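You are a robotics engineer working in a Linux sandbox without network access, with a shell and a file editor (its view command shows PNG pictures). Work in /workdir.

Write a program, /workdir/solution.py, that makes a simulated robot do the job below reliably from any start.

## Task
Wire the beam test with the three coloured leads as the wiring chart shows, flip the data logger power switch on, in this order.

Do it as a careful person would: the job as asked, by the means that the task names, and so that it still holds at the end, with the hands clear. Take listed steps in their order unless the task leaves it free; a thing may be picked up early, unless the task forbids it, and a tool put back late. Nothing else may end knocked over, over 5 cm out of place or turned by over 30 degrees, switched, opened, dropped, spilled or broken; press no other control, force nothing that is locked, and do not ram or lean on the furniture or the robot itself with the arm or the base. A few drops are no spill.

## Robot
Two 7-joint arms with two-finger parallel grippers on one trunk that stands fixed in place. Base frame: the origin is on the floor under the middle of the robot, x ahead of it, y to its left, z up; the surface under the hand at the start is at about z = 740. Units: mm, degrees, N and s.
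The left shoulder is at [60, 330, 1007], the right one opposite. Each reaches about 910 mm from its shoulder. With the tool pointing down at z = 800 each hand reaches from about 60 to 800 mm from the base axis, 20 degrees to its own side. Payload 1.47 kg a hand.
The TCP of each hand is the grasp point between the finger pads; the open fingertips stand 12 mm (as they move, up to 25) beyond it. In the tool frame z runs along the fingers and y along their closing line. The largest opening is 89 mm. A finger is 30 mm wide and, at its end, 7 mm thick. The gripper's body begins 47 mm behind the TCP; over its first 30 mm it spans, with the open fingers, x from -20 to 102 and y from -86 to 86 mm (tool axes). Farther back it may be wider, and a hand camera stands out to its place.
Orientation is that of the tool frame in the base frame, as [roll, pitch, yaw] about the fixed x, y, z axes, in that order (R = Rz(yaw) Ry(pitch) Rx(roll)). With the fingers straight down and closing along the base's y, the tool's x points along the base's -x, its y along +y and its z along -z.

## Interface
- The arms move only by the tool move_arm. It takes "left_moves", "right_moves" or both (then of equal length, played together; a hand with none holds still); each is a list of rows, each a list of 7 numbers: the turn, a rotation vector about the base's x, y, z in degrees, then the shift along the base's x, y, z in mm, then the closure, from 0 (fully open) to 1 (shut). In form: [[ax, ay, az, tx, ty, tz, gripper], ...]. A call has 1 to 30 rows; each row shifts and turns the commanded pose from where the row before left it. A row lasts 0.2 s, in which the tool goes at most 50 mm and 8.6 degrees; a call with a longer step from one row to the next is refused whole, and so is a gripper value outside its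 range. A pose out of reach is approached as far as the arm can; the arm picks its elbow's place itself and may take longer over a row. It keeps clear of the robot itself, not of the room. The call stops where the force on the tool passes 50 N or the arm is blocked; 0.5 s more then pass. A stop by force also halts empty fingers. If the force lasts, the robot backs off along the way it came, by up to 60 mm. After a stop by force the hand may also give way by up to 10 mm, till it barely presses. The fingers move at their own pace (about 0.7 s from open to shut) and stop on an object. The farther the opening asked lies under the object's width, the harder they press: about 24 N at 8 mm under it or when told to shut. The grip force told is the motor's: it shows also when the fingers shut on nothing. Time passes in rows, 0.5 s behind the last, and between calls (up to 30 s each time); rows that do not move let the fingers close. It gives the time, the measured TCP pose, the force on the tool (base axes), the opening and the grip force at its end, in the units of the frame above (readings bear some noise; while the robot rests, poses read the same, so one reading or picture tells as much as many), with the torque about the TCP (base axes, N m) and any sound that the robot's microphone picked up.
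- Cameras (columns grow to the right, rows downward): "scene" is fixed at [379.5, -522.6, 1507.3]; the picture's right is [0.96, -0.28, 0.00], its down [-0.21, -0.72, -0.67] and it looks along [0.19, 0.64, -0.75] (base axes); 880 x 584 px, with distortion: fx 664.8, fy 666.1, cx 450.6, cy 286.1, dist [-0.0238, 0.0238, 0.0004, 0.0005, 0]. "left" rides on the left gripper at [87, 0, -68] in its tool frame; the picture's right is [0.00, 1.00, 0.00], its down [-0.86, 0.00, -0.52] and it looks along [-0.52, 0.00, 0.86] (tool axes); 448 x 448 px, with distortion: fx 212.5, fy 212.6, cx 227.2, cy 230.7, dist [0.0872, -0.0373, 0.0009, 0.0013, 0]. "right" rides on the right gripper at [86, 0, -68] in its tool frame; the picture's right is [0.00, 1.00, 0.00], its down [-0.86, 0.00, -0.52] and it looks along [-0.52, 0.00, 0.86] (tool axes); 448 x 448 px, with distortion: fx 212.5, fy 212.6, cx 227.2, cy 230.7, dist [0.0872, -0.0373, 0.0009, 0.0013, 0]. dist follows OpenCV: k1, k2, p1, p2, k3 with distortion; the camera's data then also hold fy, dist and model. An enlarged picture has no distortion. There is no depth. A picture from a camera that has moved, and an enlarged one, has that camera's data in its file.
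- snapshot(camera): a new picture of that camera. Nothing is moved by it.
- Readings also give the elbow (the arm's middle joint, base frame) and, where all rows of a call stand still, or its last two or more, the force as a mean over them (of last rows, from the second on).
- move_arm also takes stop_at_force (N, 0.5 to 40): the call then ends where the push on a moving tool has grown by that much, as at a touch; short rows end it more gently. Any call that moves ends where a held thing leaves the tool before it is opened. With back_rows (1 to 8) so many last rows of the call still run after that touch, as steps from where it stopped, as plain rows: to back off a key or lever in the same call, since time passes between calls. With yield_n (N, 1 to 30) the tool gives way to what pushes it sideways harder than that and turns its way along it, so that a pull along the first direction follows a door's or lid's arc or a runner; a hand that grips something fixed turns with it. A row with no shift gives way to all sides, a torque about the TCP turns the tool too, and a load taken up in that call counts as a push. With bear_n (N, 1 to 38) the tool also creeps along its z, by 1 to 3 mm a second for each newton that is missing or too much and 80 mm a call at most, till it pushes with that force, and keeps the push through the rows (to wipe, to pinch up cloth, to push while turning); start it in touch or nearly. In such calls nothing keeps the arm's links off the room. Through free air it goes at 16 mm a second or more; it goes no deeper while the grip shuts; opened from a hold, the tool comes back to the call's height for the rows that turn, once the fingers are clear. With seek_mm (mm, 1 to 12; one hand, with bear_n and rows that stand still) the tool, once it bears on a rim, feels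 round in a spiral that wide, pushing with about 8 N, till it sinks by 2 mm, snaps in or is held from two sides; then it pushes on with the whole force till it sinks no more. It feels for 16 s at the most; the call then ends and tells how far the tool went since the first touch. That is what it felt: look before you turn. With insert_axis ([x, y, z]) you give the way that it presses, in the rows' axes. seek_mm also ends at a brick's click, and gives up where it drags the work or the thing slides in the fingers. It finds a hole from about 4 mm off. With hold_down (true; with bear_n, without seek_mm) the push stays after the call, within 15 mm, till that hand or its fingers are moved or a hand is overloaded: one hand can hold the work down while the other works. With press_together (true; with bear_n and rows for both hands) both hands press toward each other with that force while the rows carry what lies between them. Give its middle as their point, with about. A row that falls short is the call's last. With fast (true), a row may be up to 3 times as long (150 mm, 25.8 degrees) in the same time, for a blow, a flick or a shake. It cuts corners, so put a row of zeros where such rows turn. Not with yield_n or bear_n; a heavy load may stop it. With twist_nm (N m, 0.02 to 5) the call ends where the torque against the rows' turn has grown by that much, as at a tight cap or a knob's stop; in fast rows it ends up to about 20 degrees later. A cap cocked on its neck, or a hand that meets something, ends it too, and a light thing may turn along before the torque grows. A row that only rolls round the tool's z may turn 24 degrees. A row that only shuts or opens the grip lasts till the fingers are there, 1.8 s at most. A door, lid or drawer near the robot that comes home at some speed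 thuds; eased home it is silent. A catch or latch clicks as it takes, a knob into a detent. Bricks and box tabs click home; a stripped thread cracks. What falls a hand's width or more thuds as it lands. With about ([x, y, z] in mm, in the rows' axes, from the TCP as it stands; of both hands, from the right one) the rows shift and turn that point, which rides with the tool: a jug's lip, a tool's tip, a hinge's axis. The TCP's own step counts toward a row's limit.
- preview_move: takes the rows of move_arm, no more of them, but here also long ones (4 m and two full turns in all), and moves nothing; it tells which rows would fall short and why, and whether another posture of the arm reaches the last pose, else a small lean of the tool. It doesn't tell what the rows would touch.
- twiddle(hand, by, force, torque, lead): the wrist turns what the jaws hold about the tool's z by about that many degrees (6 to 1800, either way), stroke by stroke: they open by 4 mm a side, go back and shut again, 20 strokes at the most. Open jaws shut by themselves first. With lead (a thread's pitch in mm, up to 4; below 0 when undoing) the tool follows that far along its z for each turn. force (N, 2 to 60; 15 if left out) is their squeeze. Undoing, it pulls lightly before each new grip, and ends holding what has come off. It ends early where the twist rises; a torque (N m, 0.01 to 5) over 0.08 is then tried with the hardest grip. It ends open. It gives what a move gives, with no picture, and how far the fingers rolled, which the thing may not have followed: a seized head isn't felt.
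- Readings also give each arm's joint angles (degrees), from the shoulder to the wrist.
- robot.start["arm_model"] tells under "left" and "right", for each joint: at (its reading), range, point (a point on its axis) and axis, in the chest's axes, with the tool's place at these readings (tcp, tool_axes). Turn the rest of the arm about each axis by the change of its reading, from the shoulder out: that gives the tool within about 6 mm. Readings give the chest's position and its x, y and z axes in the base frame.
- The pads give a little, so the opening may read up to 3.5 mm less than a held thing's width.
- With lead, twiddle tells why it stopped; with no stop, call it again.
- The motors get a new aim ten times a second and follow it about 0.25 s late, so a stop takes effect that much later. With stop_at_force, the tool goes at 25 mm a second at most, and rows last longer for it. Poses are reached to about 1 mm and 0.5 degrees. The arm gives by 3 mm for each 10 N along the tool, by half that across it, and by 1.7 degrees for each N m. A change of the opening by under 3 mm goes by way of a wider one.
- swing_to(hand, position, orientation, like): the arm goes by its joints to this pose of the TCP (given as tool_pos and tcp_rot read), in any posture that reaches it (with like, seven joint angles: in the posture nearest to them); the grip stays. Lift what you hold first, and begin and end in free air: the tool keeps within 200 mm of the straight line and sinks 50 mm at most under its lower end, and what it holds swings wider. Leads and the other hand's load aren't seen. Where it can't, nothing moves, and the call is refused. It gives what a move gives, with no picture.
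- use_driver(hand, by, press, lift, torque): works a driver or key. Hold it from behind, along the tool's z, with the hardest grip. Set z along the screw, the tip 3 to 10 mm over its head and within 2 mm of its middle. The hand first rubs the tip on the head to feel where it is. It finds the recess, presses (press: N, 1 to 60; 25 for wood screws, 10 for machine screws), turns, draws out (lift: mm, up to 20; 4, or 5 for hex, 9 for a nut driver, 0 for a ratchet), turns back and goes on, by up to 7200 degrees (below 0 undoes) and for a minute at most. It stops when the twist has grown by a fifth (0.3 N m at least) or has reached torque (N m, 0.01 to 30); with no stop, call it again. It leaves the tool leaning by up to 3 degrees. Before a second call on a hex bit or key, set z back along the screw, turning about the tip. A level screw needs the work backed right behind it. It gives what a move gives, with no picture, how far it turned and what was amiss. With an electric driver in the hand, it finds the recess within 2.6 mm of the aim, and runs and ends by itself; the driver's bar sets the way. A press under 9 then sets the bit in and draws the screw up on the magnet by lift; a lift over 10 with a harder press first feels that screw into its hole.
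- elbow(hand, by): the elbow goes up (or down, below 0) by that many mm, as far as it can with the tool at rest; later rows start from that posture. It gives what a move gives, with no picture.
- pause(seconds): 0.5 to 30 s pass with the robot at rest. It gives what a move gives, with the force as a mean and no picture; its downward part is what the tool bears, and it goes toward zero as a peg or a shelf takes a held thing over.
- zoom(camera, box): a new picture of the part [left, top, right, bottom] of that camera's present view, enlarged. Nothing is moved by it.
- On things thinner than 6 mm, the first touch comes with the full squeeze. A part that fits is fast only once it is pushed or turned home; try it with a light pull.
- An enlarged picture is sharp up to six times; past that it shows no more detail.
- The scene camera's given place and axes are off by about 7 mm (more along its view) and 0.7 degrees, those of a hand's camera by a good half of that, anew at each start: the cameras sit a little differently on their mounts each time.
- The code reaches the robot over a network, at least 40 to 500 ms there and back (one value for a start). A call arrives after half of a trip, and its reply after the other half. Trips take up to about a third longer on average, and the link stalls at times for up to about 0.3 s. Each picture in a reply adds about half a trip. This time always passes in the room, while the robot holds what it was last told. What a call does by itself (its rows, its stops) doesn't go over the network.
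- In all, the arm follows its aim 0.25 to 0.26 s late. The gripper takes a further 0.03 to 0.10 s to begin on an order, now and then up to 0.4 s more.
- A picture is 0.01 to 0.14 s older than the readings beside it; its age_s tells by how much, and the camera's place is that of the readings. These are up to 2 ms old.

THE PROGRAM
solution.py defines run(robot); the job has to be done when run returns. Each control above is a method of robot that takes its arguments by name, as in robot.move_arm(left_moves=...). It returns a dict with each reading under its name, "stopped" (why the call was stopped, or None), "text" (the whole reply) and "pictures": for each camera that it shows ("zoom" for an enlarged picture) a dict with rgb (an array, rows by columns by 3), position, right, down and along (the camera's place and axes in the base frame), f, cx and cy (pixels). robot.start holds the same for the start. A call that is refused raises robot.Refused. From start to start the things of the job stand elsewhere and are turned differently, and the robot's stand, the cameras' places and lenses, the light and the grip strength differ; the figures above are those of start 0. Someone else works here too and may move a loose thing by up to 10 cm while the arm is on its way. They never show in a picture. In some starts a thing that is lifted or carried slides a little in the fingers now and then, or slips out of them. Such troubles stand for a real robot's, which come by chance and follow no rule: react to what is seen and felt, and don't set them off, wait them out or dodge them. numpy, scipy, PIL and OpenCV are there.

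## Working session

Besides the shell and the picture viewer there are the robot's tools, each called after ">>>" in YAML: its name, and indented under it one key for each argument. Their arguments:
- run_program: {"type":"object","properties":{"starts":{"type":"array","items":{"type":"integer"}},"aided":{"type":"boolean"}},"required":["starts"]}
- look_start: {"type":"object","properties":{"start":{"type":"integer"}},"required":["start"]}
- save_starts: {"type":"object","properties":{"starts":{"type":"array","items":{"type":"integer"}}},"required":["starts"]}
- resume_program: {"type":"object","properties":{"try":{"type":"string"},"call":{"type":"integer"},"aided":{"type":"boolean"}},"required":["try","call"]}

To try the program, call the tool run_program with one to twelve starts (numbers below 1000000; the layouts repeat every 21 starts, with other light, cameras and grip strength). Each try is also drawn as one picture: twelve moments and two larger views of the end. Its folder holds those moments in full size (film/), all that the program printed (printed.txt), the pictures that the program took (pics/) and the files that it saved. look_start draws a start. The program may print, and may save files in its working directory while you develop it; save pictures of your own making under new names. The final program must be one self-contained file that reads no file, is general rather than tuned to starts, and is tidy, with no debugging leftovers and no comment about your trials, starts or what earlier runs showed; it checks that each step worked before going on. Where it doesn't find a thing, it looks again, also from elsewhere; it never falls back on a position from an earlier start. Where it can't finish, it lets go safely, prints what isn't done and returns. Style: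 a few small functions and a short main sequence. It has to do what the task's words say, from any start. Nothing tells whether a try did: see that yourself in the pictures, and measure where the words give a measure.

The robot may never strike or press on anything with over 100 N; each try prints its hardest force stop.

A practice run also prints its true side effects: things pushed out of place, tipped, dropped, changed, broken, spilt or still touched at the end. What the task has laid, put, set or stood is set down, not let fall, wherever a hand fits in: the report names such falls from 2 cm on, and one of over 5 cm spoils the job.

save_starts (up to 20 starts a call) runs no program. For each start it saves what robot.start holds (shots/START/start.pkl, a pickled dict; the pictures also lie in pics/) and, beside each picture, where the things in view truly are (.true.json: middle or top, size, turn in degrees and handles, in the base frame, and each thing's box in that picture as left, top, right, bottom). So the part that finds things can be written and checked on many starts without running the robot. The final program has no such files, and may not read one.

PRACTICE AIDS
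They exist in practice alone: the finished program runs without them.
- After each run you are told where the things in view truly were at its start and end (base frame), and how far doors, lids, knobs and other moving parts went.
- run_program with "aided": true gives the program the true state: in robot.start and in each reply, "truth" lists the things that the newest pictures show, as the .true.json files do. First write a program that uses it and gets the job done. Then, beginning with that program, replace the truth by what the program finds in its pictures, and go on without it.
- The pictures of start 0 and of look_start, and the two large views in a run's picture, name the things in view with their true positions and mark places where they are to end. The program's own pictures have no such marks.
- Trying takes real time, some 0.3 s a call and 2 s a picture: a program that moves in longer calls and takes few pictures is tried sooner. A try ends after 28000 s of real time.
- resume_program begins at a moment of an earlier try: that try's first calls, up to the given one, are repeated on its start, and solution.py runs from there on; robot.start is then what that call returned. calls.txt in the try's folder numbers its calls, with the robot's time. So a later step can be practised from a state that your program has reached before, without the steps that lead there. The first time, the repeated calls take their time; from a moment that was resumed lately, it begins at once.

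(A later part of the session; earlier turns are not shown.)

```bash
cd /workdir; for s in 1001 2002 3003 4005 5007; do echo "## $s"; grep -E "^(FAULT|=====|Not done|power switch)| lead to " runs/015_start$s/printed.txt | sed -E 's/^===== [a-z]+ /|/; s/FAULT/!/; s/^[a-z]+ lead to [A-Z 12]+:/>/; s/([0-9]+)\.[0-9]+/\1/g' | cut -c1-60 | tr '\n' ' ' | cut -c1-1500; echo; done; for s in 6011 7013 8017; do echo "## $s"; grep -E "^(FAULT|=====|Not done|power switch)| lead to " runs/015_start$s/printed.txt | sed -E 's/^===== [a-z]+ /|/; s/FAULT/!/; s/^[a-z]+ lead to [A-Z 12]+:/>/; s/([0-9]+)\.[0-9]+/\1/g' | cut -c1-32 | tr '\n' ' ' | cut -c1-1700; echo; done
```

```text
## 1001
|IN 0 ! plug [-26  33    0.  ] > the plug is no longer where it lay |IN 1 ! skew 2 5 |IN 2 |IN 3 |TIP 0 ! board inspect [-18  26   0.  ] ! skew 6 3 ! slip start_pin 1 10 > the plug slipped out of the fingers |TIP 1 ! slip start_pin 2 2 > the plug slipped out of the fingers |TIP 2 ! short |TIP 3 |TIP 4 |OUT 0 ! skew 0 -1 |OUT 1 |CH 2 0 |CH 2 1 |FORCE 0 |FORCE 1 |CH 1 0 ! skew -4 -3 ! slip pick 13 17 > the plug slipped out of the fingers |CH 1 1 ! slip pick 2 11 > the plug slipped out of the fingers |CH 1 2 ! board inspect [-62 -55   0.  ] |CH 1 3 |FORCE 0 |TIP 0 |IN 0 |OUT 0 |CH 1 0 |CH 2 0 

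## 2002
|IN 0 ! plug [-33  28   0.  ] > the plug is no longer where it lay |IN 1 ! skew -5 4 |IN 2 |IN 3 |TIP 0 |TIP 1 |OUT 0 ! plug [-21   9   0.  ] ! short |OUT 1 ! board inspect [-37 -16   0.  ] |OUT 2 |CH 2 0 ! board inspect [-90  34   0.  ] |CH 2 1 |FORCE 0 ! skew 3 5 ! slip aim 4 6 > the plug slipped out of the fingers |FORCE 1 ! plug [ -9 -56   0.  ] > the plug is no longer where it lay |FORCE 2 |FORCE 3 |CH 1 0 ! board inspect [-68 -51   0.  ] ! skew -0 6 ! short |CH 1 1 |CH 1 2 |FORCE 0 |TIP 0 |IN 0 |OUT 0 ! board inspect [-68 -55   0.  ] |CH 1 0 |CH 2 0 ! board lever_angle [-71  36   0.  ] 

## 3003
|IN 0 |IN 1 |TIP 0 ! plug [-51 -29   0.  ] > the plug is no longer where it lay |TIP 1 ! board inspect [-29 -68   0.  ] ! skew 5 -1 |TIP 2 |OUT 0 ! board pick [ -3 -33   0.  ] ! slip pick 3 13 > the plug slipped out of the fingers |OUT 1 ! board pick [-83  18   0.  ] ! skew 0 4 |OUT 2 |OUT 3 |CH 2 0 ! skew 5 -6 |CH 2 1 |FORCE 0 |FORCE 1 |CH 1 0 ! skew 1 -3 ! slip aim 4 6 > the plug slipped out of the fingers |CH 1 1 ! skew 1 5 |CH 1 2 |CH 1 3 |FORCE 0 |TIP 0 |IN 0 |OUT 0 |CH 1 0 |CH 2 0 

## 4005
|IN 0 ! skew -6 7 |IN 1 |IN 2 |TIP 0 ! short |TIP 1 |TIP 2 |OUT 0 ! slip aim 2 6 > the plug slipped out of the fingers |OUT 1 ! slip pick 1 9 > the plug slipped out of the fingers |OUT 2 ! plug [-45  -30   0.  ] > the plug is no longer where it lay |OUT 3 ! board inspect [-67 -34   0.  ] ! skew 2 6 ! short |OUT 4 |OUT 5 |CH 2 0 ! board pick [-15 -28   0.  ] ! slip start_pin 2 3 > the plug slipped out of the fingers |CH 2 1 ! skew 0 6 ! short |CH 2 2 |CH 2 3 |FORCE 0 ! skew 4 2 |FORCE 1 |CH 1 0 ! skew 3 0 ! slip pick 3 17 > the plug slipped out of the fingers |CH 1 1 ! plug [ -1  -22   0.  ] > the plug is no longer where it lay |CH 1 2 ! skew 5 0 ! slip start_pin 9 9 > the plug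 slipped out of the fingers |CH 1 3 |CH 1 4 |FORCE 0 |TIP 0 |IN 0 |OUT 0 |CH 1 0 |CH 2 0 ! board lever_angle [-52  -3   0.  ] 

## 5007
|IN 0 |IN 1 |TIP 0 ! slip pick 5 12 > the plug slipped out of the fingers |TIP 1 ! slip pick 3 13 > the plug slipped out of the fingers |TIP 2 ! skew 7 -5 |TIP 3 |OUT 0 ! slip pick 13 13 > the plug slipped out of the fingers |OUT 1 ! board pick [-32  -8   0.  ] ! skew 15 7 |OUT 2 |OUT 3 |CH 2 0 ! skew 12 -3 ! slip pick 12 13 > the plug slipped out of the fingers |CH 2 1 ! skew 12 2 > the plug slipped out of the fingers |CH 2 2 ! plug [-19 -10   0.  ] ! short |CH 2 3 |CH 2 4 |CH 2 5 |FORCE 0 ! slip start_pin 1 3 > the plug slipped out of the fingers |FORCE 1 ! board inspect [-12 -58   0.  ] ! plug [-26 -34    0.  ] > the plug is no longer where it lay |FORCE 2 ! board inspect [ -0 -56   0.  ] |FORCE 3 |CH 1 0 ! skew 11 -2 ! slip pick 2 17 > the plug slipped out of the fingers |CH 1 1 ! slip pick 2 17 > the plug slipped out of the fingers |CH 1 2 ! skew 4 -3 |CH 1 3 |FORCE 0 |TIP 0 |IN 0 |OUT 0 |CH 1 0 |CH 2 0 |CH 2 1 |FORCE 0 ! board inspect [-25  29   0.  ] |TIP 0 |IN 0 |OUT 0 |CH 1 0 |CH 2 0 ! board lever_angle [-79 -52   0.  ] power switch: the switch's lever was not found power switch: the switch's lever was not found ! board lever_angle [-42 -20   0.  ] power switch: the switch's lever was not found power switch: the switch's lever was not found power switch: the switch's lever was not found ! board lever_angle [  1 -31   0.  ] power switch: the switch's lever was not found Not done: the power switch, since the lever is not at ON. 

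## 6011
|IN 0 |IN 1 |TIP 0 ! plug [-35 -28   0.  ] > the plug is no longer where it |TIP 1 ! plug [ -2 -22   0.  ] > the plug is no longer where it |TIP 2 ! board inspect [-78  61   0.  ] ! skew 4 1 ! slip pick 5 12 > the plug slipped out of the fi |TIP 3 ! plug [-27 -34    0.  ] > the plug is no longer where it |TIP 4 ! skew -2 -0 ! short |TIP 5 |OUT 0 |OUT 1 |CH 2 0 ! skew 13 2 ! slip pick 13 13 > the plug slipped out of the fi |CH 2 1 ! skew 8 -1 ! slip aim 5 7 > the plug slipped out of the fi |CH 2 2 ! slip start_pin 5 10 > the plug slipped out of the fi |CH 2 3 ! board pick [-16 -55   0.  ] ! plug [-17 -46    0.  ] > the plug is no longer where it |CH 2 4 ! plug [-3  -9  0.  ] ! short |CH 2 5 |FORCE 0 ! board inspect [ 14 -86   0.  ] |FORCE 1 |CH 1 0 ! plug [-8 27  0.  ] > the plug is no longer where it |CH 1 1 ! board pick [-59  19   0.  ] |CH 1 2 |FORCE 0 |TIP 0 |IN 0 ! board inspect [-45 -43   0.  ] > no free red plug was found wit |IN 1 > no free red plug was found wit |IN 2 > no free red plug was found wit |IN 3 > no free red plug was found wit |IN 4 > no free red plug was found wit |IN 5 > no free red plug was found wit |OUT 0 > the left hand cannot reach its |OUT 1 > the left hand cannot reach its |OUT 2 > the left hand cannot reach its |OUT 3 > the left hand cannot reach its |OUT 4 > the left hand cannot reach its |OUT 5 > the left hand cannot reach its |CH 1 0 > no free yellow plug was found  |CH 1 1 > no free yellow plug was found  |CH 1 2 > no free yellow plug was found  |CH 1 3 > no free yellow plug was found  |CH 1 4 > no free yellow plug was found  |CH 1 5 > no free yellow plug was found  |CH 2 0 ! board inspect [-51   7   0.  ] > no free blue plug was found wi

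## 7013
|IN 0 |IN 1 |TIP 0 ! board pick [-71 -49   0.  ] ! plug [-1 56  0.  ] > the plug is no longer where it |TIP 1 ! board inspect [-71 -36   0.  ] ! short |TIP 2 |TIP 3 ! short |TIP 4 ! short |TIP 5 ! slip aim 3 3 > the plug slipped out of the fi |OUT 0 ! slip start_pin 5 9 > the plug slipped out of the fi |OUT 1 ! skew -2 -1 |OUT 2 |CH 2 0 ! skew 1 0 |CH 2 1 |FORCE 0 |FORCE 1 |CH 1 0 ! slip pick 3 17 > the plug slipped out of the fi |CH 1 1 ! plug [-17   19   0.  ] ! slip pick 12 17 > the plug slipped out of the fi |CH 1 2 ! slip aim 6 6 > the plug slipped out of the fi |CH 1 3 ! skew 7 7 ! slip aim 3 7 > the plug slipped out of the fi |CH 1 4 ! slip pick 9 10 > the plug slipped out of the fi |CH 1 5 ! skew 14 8 |FORCE 0 |TIP 0 > the plug slipped out of the fi |TIP 1 ! board inspect [-50  63   0.  ] |TIP 2 |IN 0 |OUT 0 |CH 1 0 ! slip pick 1 14 > the plug slipped out of the fi |CH 1 1 ! plug [-45   -3   0.  ] > the plug is no longer where it |CH 1 2 ! board inspect [-38 -47   0.  ] ! slip start_pin 2 3 > the plug slipped out of the fi |CH 1 3 ! skew 9 0 ! slip pick 9 12 > the plug slipped out of the fi |CH 1 4 ! slip pick 7 9 > the plug slipped out of the fi |CH 1 5 ! slip start_pin 1 3 > the plug slipped out of the fi |CH 2 0 |FORCE 0 |TIP 0 |IN 0 ! board inspect [-31  -44   0.   |OUT 0 ! board inspect [-55 -39   0.  ] |CH 1 0 ! skew 4 5 ! slip pick 2 12 > the plug slipped out of the fi |CH 1 1 > the plug sits badly in the fin |CH 1 2 ! board pick [-65   64   0.  ] ! slip start_pin 9 14 > the plug slipped out of the fi |CH 1 3 ! plug [-16  10   0.  ] ! slip start_pin 1 10 > the plug slipped out of the fi |CH 1 4 ! slip pick 1 11 > the plug slipped out of the fi |CH 1 5 ! plu

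## 8017
|IN 0 ! slip pick 10 13 > the plug slipped out of the fi |IN 1 ! slip pick 10 11 > the plug slipped out of the fi |IN 2 |IN 3 |TIP 0 |TIP 1 |OUT 0 ! board pick [-42  18   0.  ] ! plug [ -8 -40   0.  ] > the plug is no longer where it |OUT 1 ! skew -1 -0 ! slip start_pin 6 9 > the plug slipped out of the fi |OUT 2 > the fingers did not shut on th |OUT 3 > the fingers did not shut on th |OUT 4 ! slip pick 6 19 > the plug slipped out of the fi |OUT 5 > the fingers did not shut on th |CH 2 0 > the fingers did not shut on th |CH 2 1 > the fingers did not shut on th |CH 2 2 > the fingers did not shut on th |CH 2 3 > the fingers did not shut on th |CH 2 4 ! board inspect [-1 38   0.  ] ! skew -0 5 > the plug sits badly in the fin |CH 2 5 ! board inspect [-75 -32   0.  ] |FORCE 0 ! board pick [-20  95   0.  ] |FORCE 1 ! board inspect [-99  -8   0.  ] |CH 1 0 ! plug [-7 23  0.  ] > the plug is no longer where it |CH 1 1 ! board pick [ -7 -83   0.  ] ! plug [-15  28   0.  ] > the plug is no longer where it |CH 1 2 ! skew -4 -1 ! short |CH 1 3 |CH 1 4 |FORCE 0 > no free yellow plug was found  |FORCE 1 > no free yellow plug was found  |FORCE 2 > no free yellow plug was found  |FORCE 3 > no free yellow plug was found  |FORCE 4 > no free yellow plug was found  |FORCE 5 > no free yellow plug was found  |TIP 0 > no free red plug was found wit |TIP 1 > no free red plug was found wit |TIP 2 ! board pick [-25.    19   0.  ] > no free red plug was found wit |TIP 3 > no free red plug was found wit |TIP 4 > no free red plug was found wit |TIP 5 > no free red plug was found wit |IN 0 > the left hand cannot reach its |IN 1 > the left hand cannot reach its |IN 2 > the left hand cannot reach its |
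```

```bash
cd /workdir/dev && ls && cat main.py
```

```text
aid.py
base.py
build.sh
common.py
dbg.py
ed.py
fault.py
kin.py
main.py
main_v1.py
main_v2.py
mont.py
summ.py
t1.py
t10.py
t2.py
t3.py
t4.py
t5.py
t6.py
t7.py
t8.py
t9.py
vis0.py
"""Wire the beam test as its chart shows, then switch the data logger on."""
from contextlib import suppress
from itertools import combinations

import cv2
import numpy as np
from scipy.ndimage import gaussian_filter1d, map_coordinates
from scipy.optimize import least_squares
from scipy.spatial.transform import Rotation

SOCKETS = {"FORCE": 260, "TIP": 180, "IN": 66, "OUT": -6, "CH 1": -105, "CH 2": -155, "CH 3": -205}
RING_RADIUS = 10.4
DECK, LYING, BOX_TOP = -43.0, -35.5, 45.0
SWITCH = np.array([0.0, -266.0, -12.0])
TIP, SHOULDER, GRIP_BACK = 44.5, 14.5, 4.0
PADS = np.array([0.0, 0.0, 21.5])
BOARD_THICKNESS = 11
TILT = 10
GRIPPER_HALF_WIDTH = 86
ATTEMPTS = 6
OPEN, AJAR, LOOSE, SHUT = 0.0, 0.65, 0.72, 1.0
ELBOW_OUT = [-55, 35, 65, 130, -60, 45, -130]
CALIBRATION_POSES = ((-130, 130, 90, 0, 45, 0), (-90, 190, 45, -15, 15, 0), (-100, 130, 60, 10, 25, 22),
                     (-100, 130, 60, 10, 25, -22), (-100, 70, 45, 45, 20, 0), (-65, 130, 40, 0, 10, 0))
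UP = np.array([0.0, 0.0, 1.0])
TINTS = {"red": (1, -1, 0), "blue": (-1, 0, 1), "yellow": (0, 1, -1)}
PLUG_PARTS = {"collar": (16, ((-23.5, 3.0), (-14.5, 4.5))),
              "body": (8, ((-14.5, 5.0), (-13.5, 7.3), (14.5, 7.3))),
              "pin": (16, ((14.5, 3.0), (42.7, 3.0), (44.5, 1.6)))}


class Trouble(Exception):
    """A step did not work."""


def unit(v):
    return v / np.linalg.norm(v, axis=-1, keepdims=True)


def direction(yaw, pitch=0.0):
    yaw, pitch = np.broadcast_arrays(np.radians(yaw), np.radians(pitch))
    return np.stack([np.cos(yaw) * np.cos(pitch), np.sin(yaw) * np.cos(pitch), np.sin(pitch)], -1)


def wrap(angle):
    return (angle + 180) % 360 - 180


def tool_axes(yaw, tilt=TILT, roll=0.0):
    turn = Rotation.from_euler("ZXY", [yaw, roll, -tilt], degrees=True)
    return turn.as_matrix() @ np.diag([-1.0, 1.0, -1.0])


class View:
    def __init__(self, picture, mount):
        self.rgb = np.ascontiguousarray(picture["rgb"], np.uint8)
        f = picture["f"]
        self.lens = np.array([[f, 0, picture["cx"] - 0.5], [0, picture.get("fy", f), picture["cy"] - 0.5], [0, 0, 1]])
        self.dist = np.array(picture.get("dist", np.zeros(5)), float)
        self.given_place = np.array(picture["position"], float)
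        self.given_axes = np.array([picture[k] for k in ("right", "down", "along")], float).T
        self.correct(mount)

    def correct(self, mount):
        self.place = self.given_place + self.given_axes @ mount[:3]
        self.axes = self.given_axes @ Rotation.from_rotvec(mount[3:], degrees=True).as_matrix()
        return self

    def rays(self, pixels):
        flat = cv2.undistortPoints(np.array(pixels, float).reshape(-1, 1, 2), self.lens, self.dist)[:, 0]
        return unit(np.c_[flat, np.ones(len(flat))] @ self.axes.T)

    def pixels(self, points):
        local = (points - self.place) @ self.axes
        depth = np.maximum(local[..., 2], 1e-3)
        x, y = np.clip(local[..., 0] / depth, -1.2, 1.2), np.clip(local[..., 1] / depth, -1.2, 1.2)
        k1, k2, p1, p2, k3 = self.dist
        r2 = x * x + y * y
        gain = 1 + r2 * (k1 + r2 * (k2 + r2 * k3))
        u = x * gain + 2 * p1 * x * y + p2 * (r2 + 2 * x * x)
        v = y * gain + 2 * p2 * x * y + p1 * (r2 + 2 * y * y)
        return np.stack([u, v], -1) * self.lens.diagonal()[:2] + self.lens[:2, 2]

    def level(self, point, z):
        """Where the line of sight through the point meets that height."""
        return self.place + (point - self.place) * (z - self.place[2]) / (point[2] - self.place[2])

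    def shades(self, points):
        """The logarithm of the colours seen at a grid of points."""
        return np.log(self.sample(self.pixels(points)) + 15)

    def sample(self, pixels):
        u, v = np.moveaxis(pixels.astype(np.float32), -1, 0)
        return cv2.remap(self.rgb.astype(np.float32), u.copy(), v.copy(), cv2.INTER_LINEAR)


class Hand:
    """One arm with its gripper and camera. Its place is the point between the fingertips."""

    def __init__(self, robot, side):
        self.robot, self.side = robot, side
        self.outward = 1 if side == "left" else -1
        self.home = np.array([470.0, 300 * self.outward, 940])
        self.closure, self.holding = OPEN, False
        self.mount = np.zeros(6)
        self.read(robot.start)
        self.rest_view = View(robot.start["pictures"][side], self.mount)
        self.rest_pose = self.place, self.axes

    def call(self, control, **arguments):
        try:
            return getattr(self.robot, control)(**arguments)
        except self.robot.Refused as refusal:
            raise Trouble(str(refusal)) from refusal

    def read(self, reply):
        self.reply = reply
        self.axes = Rotation.from_euler("xyz", reply[self.side + "_tcp_rot"], degrees=True).as_matrix()
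        self.place = reply[self.side + "_tool_pos"] + self.axes @ PADS
        self.force = np.array(reply[self.side + "_ft_force"])
        self.width = reply[self.side + "_gripper_width"]

    def rows(self, steps):
        return {self.side + "_moves": [[*map(float, step), self.closure] for step in steps]}

    def play(self, steps, **options):
        self.read(self.call("move_arm", **self.rows(steps), **options))
        if self.holding and self.width < 10:
            self.holding = False
            raise Trouble("the plug slipped out of the fingers")
        if "out of reach" in self.reply["text"]:
            raise Trouble(f"the {self.side} hand cannot reach its aim")
        if self.reply["stopped"] and not options:
            raise Trouble(self.reply["stopped"])

    def steps(self, poses, stride, swing=8.0):
        place, axes, steps = self.place, self.axes, []
        for goal, goal_axes in poses:
            turn = Rotation.from_matrix(goal_axes @ axes.T).as_rotvec(degrees=True)
            shift = (goal - goal_axes @ PADS) - (place - axes @ PADS)
            count = int(max(np.linalg.norm(shift) / stride, np.linalg.norm(turn) / swing)) + 1
            steps += [np.r_[turn, shift] / count] * count
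            place, axes = goal, goal_axes
        return steps

    def go(self, *poses, stride=30):
        steps = self.steps(poses, stride) + [np.zeros(6)] * 2
        for first in range(0, len(steps), 30):
            self.play(steps[first:first + 30])

    def reaches(self, *poses):
        return "fall short" not in self.call("preview_move", **self.rows(self.steps(poses, 100, 25)))["text"]

    def shift(self, by):
        count = int(np.linalg.norm(by) / 5) + 1
        self.play([np.r_[0, 0, 0, by / count]] * count + [np.zeros(6)] * 3)

    def feel(self, by, force, stride=2):
        """Shift slowly, but stop once the push on the hand has grown by that force. Tells whether it has."""
        count = min(int(np.linalg.norm(by) / stride) + 1, 30)
        self.play([np.r_[0, 0, 0, by / count]] * count, stop_at_force=force)
        return bool(self.reply["stopped"])

    def grip(self, closure):
        self.closure, self.holding = closure, False
        self.play([np.zeros(6)] * 2)

    def grip_plug(self):
        self.grip(SHUT)
        self.holding = 11 < self.width < 21
        if not self.holding:
            raise Trouble("the fingers did not shut on the plug")

    def park(self):
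        if np.linalg.norm(self.place - self.home) > 30:
            self.go((np.r_[self.place[:2], max(self.place[2], self.home[2] - 40)], self.axes), (self.home, tool_axes(0)))

    def spread_elbow(self):
        turn = Rotation.from_matrix(tool_axes(0)).as_euler("xyz", degrees=True).tolist()
        place = (self.home + 40 * UP).tolist()
        self.read(self.call("swing_to", hand=self.side, position=place, orientation=turn, like=ELBOW_OUT))

    def look(self):
        return View(self.call("snapshot", camera=self.side)["pictures"][self.side], self.mount)

    def zoom(self, point, radius):
        place, axes = self.rest_pose
        view = self.rest_view.correct(self.mount)
        point = place + axes @ self.axes.T @ (point - self.place)
        size = view.rgb.shape[0]
        half = np.clip(view.lens[0, 0] * radius / np.linalg.norm(point - view.place), size / 12, size / 2 - 1)
        middle = np.clip(view.pixels(point), half, size - half)
        box = [int(v) for v in (*(middle - half), *(middle + half))]
        return View(self.call("zoom", camera=self.side, box=box)["pictures"]["zoom"], self.mount)


class Board:
    def __init__(self, pose):
        self.wired = set()
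        self.set(pose)

    def set(self, pose):
        self.pose = np.array(pose, float)
        self.yaw = self.pose[3]
        self.axes = Rotation.from_euler("z", self.yaw, degrees=True).as_matrix()
        self.inward, self.leftward = self.axes.T[:2]
        self.sockets = np.array([self.at(0, y, 0) for y in SOCKETS.values()])

    def at(self, x, y, z):
        return self.pose[:3] + np.stack(np.broadcast_arrays(x, y, z), -1) @ self.axes.T

    def local(self, point):
        return (point - self.pose[:3]) @ self.axes


def outline_ellipse(view, outline, facing):
    rays = view.rays(outline) @ facing
    flat = (1000 * rays[:, 1:] / np.maximum(rays[:, :1], 0.05)).astype(np.float32)
    middle, size, _ = cv2.fitEllipse(flat)
    filled = cv2.contourArea(flat) / (np.pi / 4 * size[0] * size[1] + 1e-9)
    return np.array(middle) / 1000, np.ptp(flat[:, 1]) / 2000, abs(filled - 1) < 0.02 and min(size) > 0.6 * max(size)


def find_rings(view, yaw=0.0):
    facing = Rotation.from_euler("z", yaw, degrees=True).as_matrix()
    grey = cv2.resize(cv2.cvtColor(view.rgb, cv2.COLOR_RGB2GRAY), None, fx=3, fy=3, interpolation=cv2.INTER_CUBIC)
    found = []
    for level in range(40, 245, 10):
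        outlines, tree = cv2.findContours((grey > level).astype(np.uint8), cv2.RETR_CCOMP, cv2.CHAIN_APPROX_NONE)
        for index, outline in enumerate(outlines):
            hole = tree[0, index, 2]
            if hole < 0 or not 50 < len(outline) < 900 or len(outlines[hole]) < 10:
                continue
            if cv2.contourArea(outline) < 0.95 * cv2.contourArea(cv2.convexHull(outline)):
                continue
            middle, radius, is_round = outline_ellipse(view, (outline - 1) / 3, facing)
            hole_middle, hole_radius, _ = outline_ellipse(view, (outlines[hole] - 1) / 3, facing)
            if is_round and 0.2 * radius < hole_radius < 0.5 * radius and np.linalg.norm(middle - hole_middle) < 0.08 * radius:
                found.append([*middle, radius])
    found, rings = np.array(found), []
    while len(found):
        same = np.linalg.norm(found[:, :2] - found[0, :2], axis=1) < found[0, 2]
        y, z, radius = np.median(found[same], axis=0)
        if same.sum() > 1:
            rings.append(view.place + facing @ [1, y, z] * RING_RADIUS / radius)
        found = found[~same]
    return np.array(rings).reshape(-1, 3)


def match_rings(view, rings, board, within):
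    sights = board.sockets - view.place
    ranges = np.linalg.norm(rings - view.place, axis=1)
    miss = np.linalg.norm(np.cross(unit(rings - view.place)[:, None], sights), axis=2)
    ring, socket = np.nonzero((miss < within) & (abs(ranges[:, None] / np.linalg.norm(sights, axis=1) - 1) < 0.15))
    return socket, view.pixels(rings[ring])


def recognise_board(view):
    rings = find_rings(view)
    rings = rings[np.argsort(-rings[:, 1])]
    best, most = None, 3
    for a, b in combinations(rings - view.place, 2):
        b = b * a[2] / b[2]
        yaw = np.degrees(np.arctan2(b[0] - a[0], a[1] - b[1]))
        for left, right in combinations(SOCKETS.values(), 2):
            scale = (left - right) / np.linalg.norm(a - b)
            if abs(scale - 1) < 0.15:
                board = Board([*(view.place + scale * a - left * unit(a - b)), yaw])
                count = len(match_rings(view, rings, board, 3)[0])
                if count > most:
                    best, most = board, count
    return best


def sight_sockets(view, board):
    """The numbers and pixels of the free sockets in a view, also where the board has been moved."""
    rings = find_rings(view, board.yaw)
    shifts = [view.level(ring, board.pose[2]) - socket for ring in rings for socket in board.sockets]
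    matches = [match_rings(view, rings, Board(board.pose + np.r_[shift, 0]), 12)
               for shift in sorted([np.zeros(3)] + shifts, key=np.linalg.norm) if np.linalg.norm(shift) < 130]
    weights = np.array([1 if name in board.wired else 2 for name in SOCKETS])
    return max(matches, key=lambda match: weights[match[0]].sum())


def adjust(board, sightings, mount, spread):
    """Fit the board's pose and a camera's mount to sighted sockets. Gives both, and the pixel error left."""
    start = np.r_[board.pose, mount]

    def misses(change):
        x = start + change * spread
        sockets = Board(x[:4]).sockets
        seen = [(view.correct(x[4:]).pixels(sockets[which]) - pixels).ravel() for view, which, pixels in sightings]
        return np.r_[np.concatenate(seen) / 0.2, change]

    fit = least_squares(misses, least_squares(misses, np.zeros(10)).x, loss="soft_l1")
    x = start + fit.x * spread
    print("ADJUST", x.round(2), [len(s[1]) for s in sightings], "rms %.2f" % (0.2 * fit.fun[:-10].std()))
    return x[:4], x[4:], 0.2 * fit.fun[:-10].std()


def plug_points(pose, local):
    """Points given in the plug's own frame, for a pose (x, y, z, yaw, pitch) of its body's middle."""
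    return pose[:3] + Rotation.from_euler("ZY", [pose[3], -pose[4]], degrees=True).apply(local)


def plug_outline(view, board, pose):
    """The visible outline of each part of a plug: points in its frame and outward normals in the picture."""
    hulls, outline = [], {}
    from_behind = (pose[:3] - view.place) @ direction(*pose[3:]) > 0
    for part, (sides, profile) in list(PLUG_PARTS.items())[::1 if from_behind else -1]:
        angles = (np.arange(sides) + 0.5) * 2 * np.pi / sides
        corners = np.array([(x, r * np.cos(a), r * np.sin(a)) for x, r in profile for a in angles])
        flat = view.pixels(plug_points(pose, corners)).astype(np.float32)
        hull = cv2.convexHull(flat, returnPoints=False)[:, 0]
        loop = np.r_[hull, hull[0]]
        edges = np.diff(flat[loop], axis=0)
        way = np.r_[0, np.cumsum(np.linalg.norm(edges, axis=1))]
        stops = np.arange(0, way[-1], 0.8 * view.lens[0, 0] / np.linalg.norm(pose[:3] - view.place))
        points = np.array([np.interp(stops, way, c) for c in corners[loop].T]).T
        normals = unit(edges[np.searchsorted(way, stops, "right") - 1] @ [[0, -1], [1, 0]])
        places = plug_points(pose, points)
        shown = np.array([all(cv2.pointPolygonTest(h, tuple(p), True) < -2 for h in hulls) for p in view.pixels(places)])
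        if part == "pin":
            shown &= board.local(places)[:, 0] < 0
        outline[part] = points[shown], normals[shown]
< truncated lines 351-493 >
...peaks = np.argwhere((strength == cv2.dilate(strength, np.ones((15, 15)))) & (strength > 2))
    peaks = peaks[np.argsort(-strength[tuple(peaks.T)])[:14]]
    return peaks[:, ::-1].astype(float), strength[tuple(peaks.T)]


def chart_sockets(view):
    """The row of socket symbols on the chart, from left to right, or None."""
    grey = cv2.GaussianBlur(view.rgb.min(axis=2).astype(np.float32), (0, 0), 0.6)
    best, clearest = None, 0
    for radius in 4.5 * 1.08 ** np.arange(13):
        rings, strength = chart_rings(grey, radius)
        for a, b in combinations(rings, 2):
            along = unit(b - a)
            row = np.flatnonzero(abs((rings - a) @ [along[1], -along[0]]) < 2.5)[:len(SOCKETS)]
            if len(row) == len(SOCKETS) and strength[row].min() > max(clearest, 0.3 * strength.max()):
                best, clearest = rings[row], strength[row].min()
    return None if best is None else best[np.argsort(-view.rays(best)[:, 1])]


def chart_wiring(view):
    """For each lead the two sockets in which its line ends on the chart, or None."""
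    rings = chart_sockets(view)
    if rings is None:
        return None
    around = view.sample(rings[:, None] + np.arange(-60, 0)[:, None] * [0.2, 1]).reshape(-1, 3)
    paper = np.median(around[around.min(axis=1) >= np.percentile(around.min(axis=1), 70)], axis=0)
    r, g, b = (view.sample(rings[:, None] + np.arange(-3, 1)[:, None] * [0, 1]).mean(axis=1) / paper).T
    tints = np.array([r - g, b - r, g - b, np.full(len(rings), 0.17)])
    ends = {colour: [name for name, k in zip(SOCKETS, tints.argmax(axis=0)) if k == index]
            for index, colour in enumerate(TINTS)}
    return ends if all(len(names) == 2 for names in ends.values()) else None


def read_chart(hands, board):
    for y, height, radius in ((25, 140, 240), (60, 170, 290), (-30, 150, 290)):
        for hand in hands:
            hand.go((board.at(-100, y, height), tool_axes(board.yaw, 45)))
            wiring = chart_wiring(hand.zoom(board.at(190, y, 130), radius))
            hand.park()
            if wiring:
                return wiring
    raise Trouble("the wiring chart could not be read")



def survey(hand, board, y, x=-150):
    """A view of the deck before the panel."""
    hand.closure = OPEN
    hand.go((board.at(x, np.clip(y, -220, 220), 110), tool_axes(board.yaw, 20)))
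    view = hand.look()
    track_board(hand, board, view)
    return view


def work_order(hands, board, wiring):
    """Short leads first, so that none is buried; of each lead first the end that lies nearest to its socket."""
    views = []
    for hand in hands:
        views.append(survey(hand, board, 150 * hand.outward))
        hand.park()
    jobs = []
    for colour, sockets in sorted(wiring.items(), key=lambda lead: np.ptp([SOCKETS[name] for name in lead[1]])):
        ends = [board.local(plug[:3])[1] for view in views for plug in lying_plugs(view, board, colour)]
        sockets = sorted(sockets, key=lambda name: min((abs(y - SOCKETS[name]) for y in ends), default=0))
        jobs += [(colour, name) for name in sockets]
    return jobs


def best_plug(view, board, colour, guesses, spread):
    """The pose of the plug of that colour near one of the guesses, or None if there is none."""
    fits = [fit_plug(view, board, colour, guess, np.multiply(spread, widen)) for guess in guesses for widen in (1, 2.5)]
    plug, quality = max(fits, key=lambda fit: fit[1])
    print("FIT", colour, board.local(plug[:3]).round(1), plug.round(1), np.round([f[1] for f in fits], 2))
    body = view.shades(plug_points(plug, [[-8, 0, 0], [0, 0, 0]])[None]).mean(axis=(0, 1))
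    return plug if quality > 0.36 and colour == max(TINTS, key=lambda name: body @ TINTS[name]) else None


def grasp_pose(plug, axes, height=0):
    return plug_points(plug, [-GRIP_BACK, 0, 0]) + height * UP, axes


def grasp_axes(hand, board, plug):
    """Tool axes, within the wrist's reach and clear of the boxes, for gripping a lying plug, or None."""
    x = board.local(grasp_pose(plug, None)[0])[0]
    for slant in (0, 8, 16, 24, 32, -16, -32):
        yaw = plug[3] + slant * hand.outward
        ahead, aside, _ = direction(yaw - board.yaw)
        roll = -10 * np.sign(aside) * (x + 8 * ahead + GRIPPER_HALF_WIDTH * abs(aside) > 6)
        further = tool_axes(yaw - 4 * hand.outward, TILT, roll)
        if hand.reaches(grasp_pose(plug, further, 90), grasp_pose(plug, further)):
            return tool_axes(yaw, TILT, roll)
    return None


def find_plug(hand, board, colour, y):
    """The lying plug of that colour nearest to the socket at y that the hand can take, with the axes for it."""
    for aside, x in ((0, -150), (100, -170), (-100, -170), (0, -250), (-200, -200)):
        rough = lying_plugs(survey(hand, board, y + aside * hand.outward, x), board, colour)
        for guess in sorted(rough, key=lambda pose: abs(board.local(pose[:3])[1] - y)):
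            view = hand.zoom(guess[:3], 58)
            guesses = [np.r_[view.level(guess[:3], guess[2] - lower), guess[3] + turn, 0]
                       for lower in (0, BOARD_THICKNESS) for turn in (0, 180)]
            plug = best_plug(view, board, colour, guesses, [6, 4, 1, 8, 2])
            if plug is not None and board.local(plug_points(plug, [TIP, 0, 0]))[0] < 6:
                axes = grasp_axes(hand, board, plug)
                if axes is not None:
                    return plug, axes
    raise Trouble(f"no free {colour} plug was found within reach")


def pick(hand, board, colour, y):
    """Take a lying plug and carry it before the socket at y."""
    first, axes = find_plug(hand, board, colour, y)
    hand.closure = AJAR
    hand.go(grasp_pose(first, axes, 100), grasp_pose(first, axes, 55))
    plug = best_plug(hand.zoom(first[:3], 52), board, colour, [first], [3, 3, 2, 4, 2])
    if plug is None:
        raise Trouble("the plug is no longer where it lay")
    axes = Rotation.from_euler("z", plug[3] - first[3], degrees=True).as_matrix() @ axes
    hand.go(grasp_pose(plug, axes, 18), stride=15)
    hand.feel(grasp_pose(plug, axes, -5)[0] - hand.place, 3)
    print("TOUCH", board.local(hand.place).round(1))
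    hand.shift(1.5 * UP)
    hand.grip_plug()
    halfway = board.at(-105, (board.local(hand.place)[1] + y) / 2, 4), tool_axes(board.yaw + wrap(plug[3] - board.yaw) / 2)
    hand.go((hand.place + 38 * UP, hand.axes), halfway, (board.at(-100, y, 2), tool_axes(board.yaw)), stride=15)


def aim(hand, board, plug, y, *depths):
    """Point the held plug into the socket at y and take its tip to these depths. Gives the tip's offset from the hand."""
    turn = Rotation.from_rotvec(np.cross(direction(*plug[3:]), board.inward)).as_matrix()
    tip = turn @ (plug_points(plug, [TIP, 0, 0]) - hand.place)
    hand.go(*[(board.at(depth, y, 0) - tip, turn @ hand.axes) for depth in depths], stride=12)
    return tip


def start_pin(hand, board, colour, y):
    """Set the held plug's pin into the mouth of the socket at y. Gives the tip's offset from the hand."""
    for aside, up in ((0, 0), (0, 0), (0, 2), (0, -2), (2, 0), (-2, 0)):
        track_board(hand, board, hand.look())
        nominal = np.r_[hand.place + GRIP_BACK * board.inward, board.yaw, 0]
        plug = best_plug(hand.zoom(hand.place + 10 * board.inward, 36), board, colour, [nominal], [3, 1, 2, 2, 6])
        if plug is None or abs(plug[4]) > 20 or np.linalg.norm(plug[:3] - nominal[:3]) > 12:
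            raise Trouble("the plug sits badly in the fingers")
        tip = aim(hand, board, plug, y, -45, -12)
        hand.feel(board.at(-4, y + aside, up) - tip - hand.place, 5, 4)
        hand.feel(board.at(14, y + aside, up) - tip - hand.place, 5)
        print("DEPTH", board.local(hand.place + tip).round(1))
        if board.local(hand.place + tip)[0] > 8:
            return tip
        hand.go((hand.place - 20 * board.inward, hand.axes), (board.at(-100, y, 2), tool_axes(board.yaw)), stride=12)
    raise Trouble("the pin does not enter the socket")


def regrip(hand, board, plug, y):
    """Take hold of a plug that is only partly in the socket at y. Gives the tip's offset from the hand."""
    axes = tool_axes(plug[3])
    hand.closure = LOOSE
    hand.go(grasp_pose(plug, axes, 25), stride=15)
    hand.feel(grasp_pose(plug, axes, -1)[0] - hand.place, 4)
    hand.grip_plug()
    return aim(hand, board, plug, y, board.local(plug[:3])[0] + TIP)


def steady(hand, board, y):
    """Hold the loose board with shut fingers on the top of a box, clear of the socket at y."""
    spot = board.at(25, 75 if hand.side == "left" else -10 if y > 170 else min(-110, y - 200), BOX_TOP)
    axes = tool_axes(board.yaw - 15 * hand.outward, 25)
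    hand.closure = SHUT
    hand.go((spot + 70 * UP - 30 * board.inward, axes), (spot + 18 * UP, axes))
    if not hand.feel(-22 * UP, 4, 3):
        raise Trouble("the box's top is not where it was")
    for _ in range(2):
        hand.shift((hand.force - 25 * UP - 7 * board.inward) * [0.3, 0.3, 0.6])


def push_home(hand, helper, board, y, tip):
    """Push the started plug in while the other hand holds the board, and let go. Tells whether it snapped home."""
    steady(helper, board, y)
    hand.feel((TIP - SHOULDER + 6 - board.local(hand.place + tip)[0]) * board.inward, 25)
    if "snap" not in hand.reply["text"]:
        hand.feel(4 * board.inward, 10, 1)
    snapped = "snap" in hand.reply["text"]
    print("DEPTH", board.local(hand.place + tip).round(1))
    hand.shift(0.35 * (hand.force @ board.inward) * board.inward)
    if board.local(hand.place + tip)[0] < 16:
        raise Trouble("the plug does not go in")
    hand.grip(LOOSE)
    hand.go((hand.place + 45 * UP - 10 * board.inward, hand.axes), stride=15)
    helper.park()
    return snapped


def inspect(hand, board, colour, socket):
    """The pose of the plug of that colour in the socket and how far it stands out, or None for both."""
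    y = SOCKETS[socket]
    hand.closure = AJAR
    for _ in range(2):
        hand.go((board.at(-60, y, 60), tool_axes(board.yaw)))
        if socket in track_board(hand, board, hand.look()):
            return None, None
        view = hand.zoom(board.at(-10, y, 0), 42)
        guesses = [np.r_[board.at(-SHOULDER - gap, y, 0), board.yaw, 0] for gap in (0, 14)]
        plug = best_plug(view, board, colour, guesses, [4, 1, 0.5, 1.5, 2])
        if plug is not None:
            print("GAP", gap_to_socket(view, board, plug))
            return plug, gap_to_socket(view, board, plug)
        survey(hand, board, 0, -220)
    return None, None


def let_go(hand, board):
    """Lay down what the hand holds, unless it sticks in a socket, and take the hand clear."""
    with suppress(Trouble):
        x, _, z = board.local(hand.place)
        if hand.closure == SHUT and hand.width > 2:
            if z < LYING + 10 or not hand.feel(min(-100 - x, -1) * board.inward, 7, 4):
                hand.feel((DECK - BOARD_THICKNESS - z) * UP, 3, 3)
    with suppress(Trouble):
        hand.grip(AJAR)
    with suppress(Trouble):
        hand.park()
        hand.spread_elbow()


def connect(hands, board, colour, socket):
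    """Work until a plug of that colour is seen fully seated in the socket. Tells whether it was so at the first look."""
    y = SOCKETS[socket]
    hand, helper = hands if y > -50 else hands[::-1]
    latched = True
    for attempt in range(ATTEMPTS):
        print("=====", colour, socket, attempt)
        try:
            helper.park()
            plug, gap = inspect(hand, board, colour, socket)
            if plug is None:
                board.wired.discard(socket)
                pick(hand, board, colour, y)
                latched = push_home(hand, helper, board, y, start_pin(hand, board, colour, y))
            elif gap > 3.5 or not latched:
                board.wired.discard(socket)
                push_home(hand, helper, board, y, regrip(hand, board, plug, y))
                latched = True
            else:
                board.wired.add(socket)
                return attempt == 0
        except Trouble as trouble:
            print(f"{colour} lead to {socket}: {trouble}")
            let_go(hand, board)
            let_go(helper, board)
    return False


def lever_angle(hand, board):
    """How far the power switch's red lever points toward ON, in degrees from straight out."""
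    hand.closure = OPEN
    hand.go((board.at(*SWITCH + [-60, 15, 72]), tool_axes(board.yaw)))
    track_board(hand, board, hand.look())
    view = hand.zoom(board.at(*SWITCH), 50)
    angles = np.arange(-45, 46)
    spots = board.at(*SWITCH) - np.arange(17, 23)[:, None, None] * direction(board.yaw + angles)
    red = (view.shades(spots) @ TINTS["red"]).mean(axis=0)
    if np.ptp(red) < 0.3:
        raise Trouble("the switch's lever was not found")
    print("LEVER", angles[red > (red.min() + red.max()) / 2].mean(), red.min(), red.max())
    return angles[red > (red.min() + red.max()) / 2].mean()


def switch_on(hand, board):
    """Push the lever over with the side of the shut fingers until it is seen at ON."""
    for attempt in range(ATTEMPTS):
        try:
            if lever_angle(hand, board) > 17:
                return
            axes = tool_axes(board.yaw)
            beside = board.at(*SWITCH + [-27, 34, -5])
            hand.closure = SHUT
            hand.go((beside + 60 * UP, axes))
            hand.go((beside, axes), stride=10)
            hand.feel(-(32 + attempt) * board.leftward, 6, 1.5)
            hand.go((hand.place - 22 * board.inward + 3 * board.leftward, axes),
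                    (beside - 22 * board.inward + 70 * UP, axes), stride=10)
        except Trouble as trouble:
            print(f"power switch: {trouble}")
            let_go(hand, board)
    raise Trouble("the lever is not at ON")


def locate_board(hands):
    for hand in hands:
        hand.spread_elbow()
    for _ in range(3):
        board = find_board(hands)
        if all(calibrate(hand, board) for hand in hands):
            return board
    raise Trouble("the views of the board's sockets do not agree")


def wire(hands, board):
    """Make every connection of the chart, and go over them again until all are found seated."""
    jobs = work_order(hands, board, read_chart(hands[::-1], board))
    for _ in range(4):
        if all([connect(hands, board, *job) for job in jobs]):
            break
        jobs.sort(key=lambda job: -SOCKETS[job[1]])
    missing = [f"{colour} to {socket}" for colour, socket in jobs if socket not in board.wired]
    if missing:
        raise Trouble("these connections are missing: " + ", ".join(missing))


def run(robot):
    hands = Hand(robot, "left"), Hand(robot, "right")
    undone = "the wiring and the power switch"
    try:
        board = locate_board(hands)
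        wire(hands, board)
        undone = "the power switch"
        switch_on(hands[1], board)
    except Trouble as trouble:
        print(f"Not done: {undone}, since {trouble}.")
    for hand in hands:
        with suppress(Trouble):
            hand.park()
```

```bash
cd /workdir/dev && cat dbg.py fault.py build.sh summ.py ed.py common.py; ls /workdir/runs | tail -30
```

```text
# ---------------------------------------------------------------- development wrapper
import pickle as _pickle, sys as _sys
_LOG = []; np.set_printoptions(suppress=True, linewidth=200, precision=2)
_TRUTH = [None]
class _Spy:
    def __init__(s, robot): s._r = robot; s.start = robot.start; s.Refused = robot.Refused; s.n = 0
    def __getattr__(s, name):
        def call(**kw):
            r = getattr(s._r, name)(**kw); s.n += 1
            f = _sys._getframe(1); names = []; hand = f.f_locals.get('self')
            while f and f.f_code.co_name != 'run': names.append(f.f_code.co_name); f = f.f_back
            tag = '<'.join([n for n in names if n not in ('play', 'call')][:3])
            if name in ('snapshot', 'zoom'):
                _TRUTH[0] = r.get('truth')
                p = dict(list(r['pictures'].values())[0]); p['rgb'] = cv2.imencode('.png', p['rgb'])[1]
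                _LOG.append(dict(n=s.n, tag=tag, pic=p, truth=r.get('truth'), side=hand.side, mount=hand.mount.copy(), place=hand.place, axes=hand.axes, board=_B[0].pose.copy() if _B else None))
                print(s.n, name, tag, *['%s(%d %d %d %d %d)' % (t['name'][0] if 'plug' in t['name'] else 'B', *t['centre'], wrap(t['yaw'] + 90), t['tilt'] - 90) for t in r.get('truth') or [] if 'plug' in t['name'] or 'test board' in t['name']])
            elif 'time_s' in r:
                k = hand.side + '_'
                extra = [l[:150] for l in r['text'].split('\n') if not l.startswith(('left_', 'right_', 'chest', 'head', 'time_s', 'left joints', 'right joints'))]
                print(s.n, r['time_s'], hand.side[0].upper(), tag, r[k + 'tool_pos'], round(wrap(r[k + 'tcp_rot'][2] - 180)), 'F', r[k + 'ft_force'], 'w', r[k + 'gripper_width'], 'q', [round(v) for v in r[k + 'joint angles']], *[e.replace('the force on the tool changed by as much as was asked', 'TOUCH').split('; the commanded')[0] for e in extra])
            return r
        return call
_B = []
_find_board = find_board
def find_board(*a):
    b = _find_board(*a); _B[:] = _B or [b]; return b
_run = run
def run(robot):
    try: _run(_Spy(robot))
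    finally:
        _pickle.dump(_LOG, open('log.pkl', 'wb'))
        print(' ' * 2600 + '.')

# ---------------------------------------------------------------- fault injection (development only)
import zlib as _zlib
_RNG = [None]; _P = dict(slip=0.3, skew=0.4, board=0.04, plug=0.15, short=0.2)
def _chance(k): return _RNG[0].random() < _P[k]
_play = Hand.play
def _fplay(self, steps, **options):
    f = _sys._getframe(2).f_code.co_name
    if self.holding and f in ('pick', 'aim', 'start_pin') and _RNG[0].random() < _P['slip'] * (1 if f == 'pick' else 0.25):
        k = int(_RNG[0].integers(1, len(steps) + 1)); print('FAULT slip', f, k, len(steps))
        _play(self, steps[:k], **options); self.grip(0.72); self.grip(0.72)
        _play(self, [np.r_[0, 0, 0, 0, 0, 10.0]] * 3); self.grip(SHUT); self.holding = True
        return _play(self, [np.zeros(6)])
    if self.holding and f == 'push_home' and options.get('stop_at_force') == 25 and _chance('short'):
        print('FAULT short'); steps = steps[:2]
    return _play(self, steps, **options)
Hand.play = _fplay
_find_plug = find_plug; _SK = [0.0]
def find_plug(hand, board, colour, y):
    _SK[0] = 0.0
    plug, axes = _find_plug(hand, board, colour, y)
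    if _chance('plug'):
        d = direction(_RNG[0].uniform(90, 270)) * _RNG[0].uniform(10, 60); plug[:3] += d; print('FAULT plug', d)
    elif _chance('skew'):
        t = _RNG[0].uniform(-8, 16); _SK[0] = _RNG[0].uniform(-7, 9); print('FAULT skew', t, _SK[0])
        axes = axes @ Rotation.from_euler('y', -t, degrees=True).as_matrix()
    return plug, axes
_grasp_pose = grasp_pose
def grasp_pose(plug, axes, height=0):
    p, a = _grasp_pose(plug, axes, height)
    return (p + _SK[0] * direction(plug[3]) if _sys._getframe(1).f_code.co_name == 'pick' else p), a
def _wrap_move(name):
    old = globals()[name]
    def new(hand, board, *a):
        if _RNG[0].random() < _P['board'] * (6 if name == 'lever_angle' else 2):
            d = direction(_RNG[0].uniform(80, 280)) * _RNG[0].uniform(30, 100); board.set(board.pose + np.r_[d, 0]); print('FAULT board', name, d)
        return old(hand, board, *a)
    globals()[name] = new
for _n in ('inspect', 'pick', 'lever_angle'): _wrap_move(_n)
_run2 = run
def run(robot):
    _RNG[0] = np.random.default_rng(_zlib.crc32(robot.start['pictures']['left']['rgb'].tobytes()))
    _run2(robot)
cd /workdir/dev; cat "$@" > ../solution.py; cd ..; python - <<'P'
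import dis,builtins,solution,types
def walk(c):
    for i in dis.get_instructions(c):
        if i.opname=='LOAD_GLOBAL' and not hasattr(solution,i.argval) and not hasattr(builtins,i.argval): print('UNDEFINED',i.argval,c.co_name)
    for k in c.co_consts:
        if isinstance(k,types.CodeType): walk(k)
walk(compile(open('solution.py').read(),'s','exec')); print('built')
P
import sys,glob,re,numpy as np
for d in sorted(sum([glob.glob(f'/workdir/runs/{r}*') for r in sys.argv[1:]],[])):
    t=open(d+'/printed.txt').read(); L=t.split('\n')
    dep=[float(re.findall(r'-?\d+\.?\d*',l)[0]) for l in L if l.startswith('DEPTH')]
    print(d.split('/')[-1],'snaps',t.count('heard: snap'),'depths',dep,'lever',[round(float(l.split()[1])) for l in L if l.startswith('LEVER')])
    for l in L:
        if ' lead to ' in l or l.startswith('FAULT') or l.startswith(('Not done','power switch','Traceback')) or 'thud' in l or re.search(r'===== .* [2-9]$',l) or ('stopped' in l and 'TOUCH' not in l): print('    ',l[:260])
import re
def sub(name,new,path='/workdir/dev/main.py'):
    """replace top-level def/class `name` by new text"""
    s=open(path).read()
    m=re.search(r'^(def|class) %s\b.*?(?=^def |^class |\Z)'%name,s,re.S|re.M); assert m,name
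    s=s[:m.start()]+(new.strip('\n')+'\n\n\n' if new.strip() else '')+s[m.end():]
    open(path,'w').write(s.rstrip('\n')+'\n')
def rep(a,b,path='/workdir/dev/main.py'):
    s=open(path).read(); assert s.count(a)==1,(s.count(a),a); open(path,'w').write(s.replace(a,b))
import pickle,json,glob,cv2,numpy as np,sys,time
import main as M
from mont import mont
np.set_printoptions(precision=1,suppress=True,linewidth=200)
def load(run):
    L=pickle.load(open((glob.glob(f'/workdir/runs/{run}/log.pkl')+glob.glob(f'/workdir/runs/{run}*/log.pkl'))[0],'rb'))
    for l in L:
        l['pic']['rgb']=cv2.imdecode(l['pic']['rgb'],1); l['view']=M.View(l['pic'],l['mount']); l['run']=run
        l['B']=M.Board(l['board']) if l['board'] is not None else None
    return L
def plugs(truth):
    out=[]
    for t in truth or []:
        if 'plug' in t['name']:
            yaw,pitch=M.wrap(t['yaw']+90),t['tilt']-90
            out.append((t['name'].split()[0],np.r_[t['centre']-10.5*M.direction(yaw,pitch),yaw,pitch]))
    return out
def shots():
    for s in sorted(int(d.split('/')[-1]) for d in glob.glob('/workdir/shots/*')):
        d=pickle.load(open(f'/workdir/shots/{s}/start.pkl','rb'))
        T={c:json.load(open(f'/workdir/shots/{s}/pics/000_{c}.true.json'))['things'] for c in ('left','right','scene')}
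        p=[t['pivot'] for c in T for t in T[c] if 'pivot' in t][0]
        for c in ('left','right'):
            yield dict(run=s,side=c,view=M.View(d['pictures'][c],np.zeros(6)),B=M.Board([p[0],p[1]+266,794.5,0]),truth=T[c])
012_start3
012_start9
013_start10
013_start11
013_start13
013_start14
013_start16
013_start17
013_start19
013_start21
013_start42
013_start5
013_start7
013_start8
014_start1001
014_start2002
014_start3003
014_start4005
014_start5007
014_start6011
014_start7013
014_start8017
015_start1001
015_start2002
015_start3003
015_start4005
015_start5007
015_start6011
015_start7013
015_start8017
```

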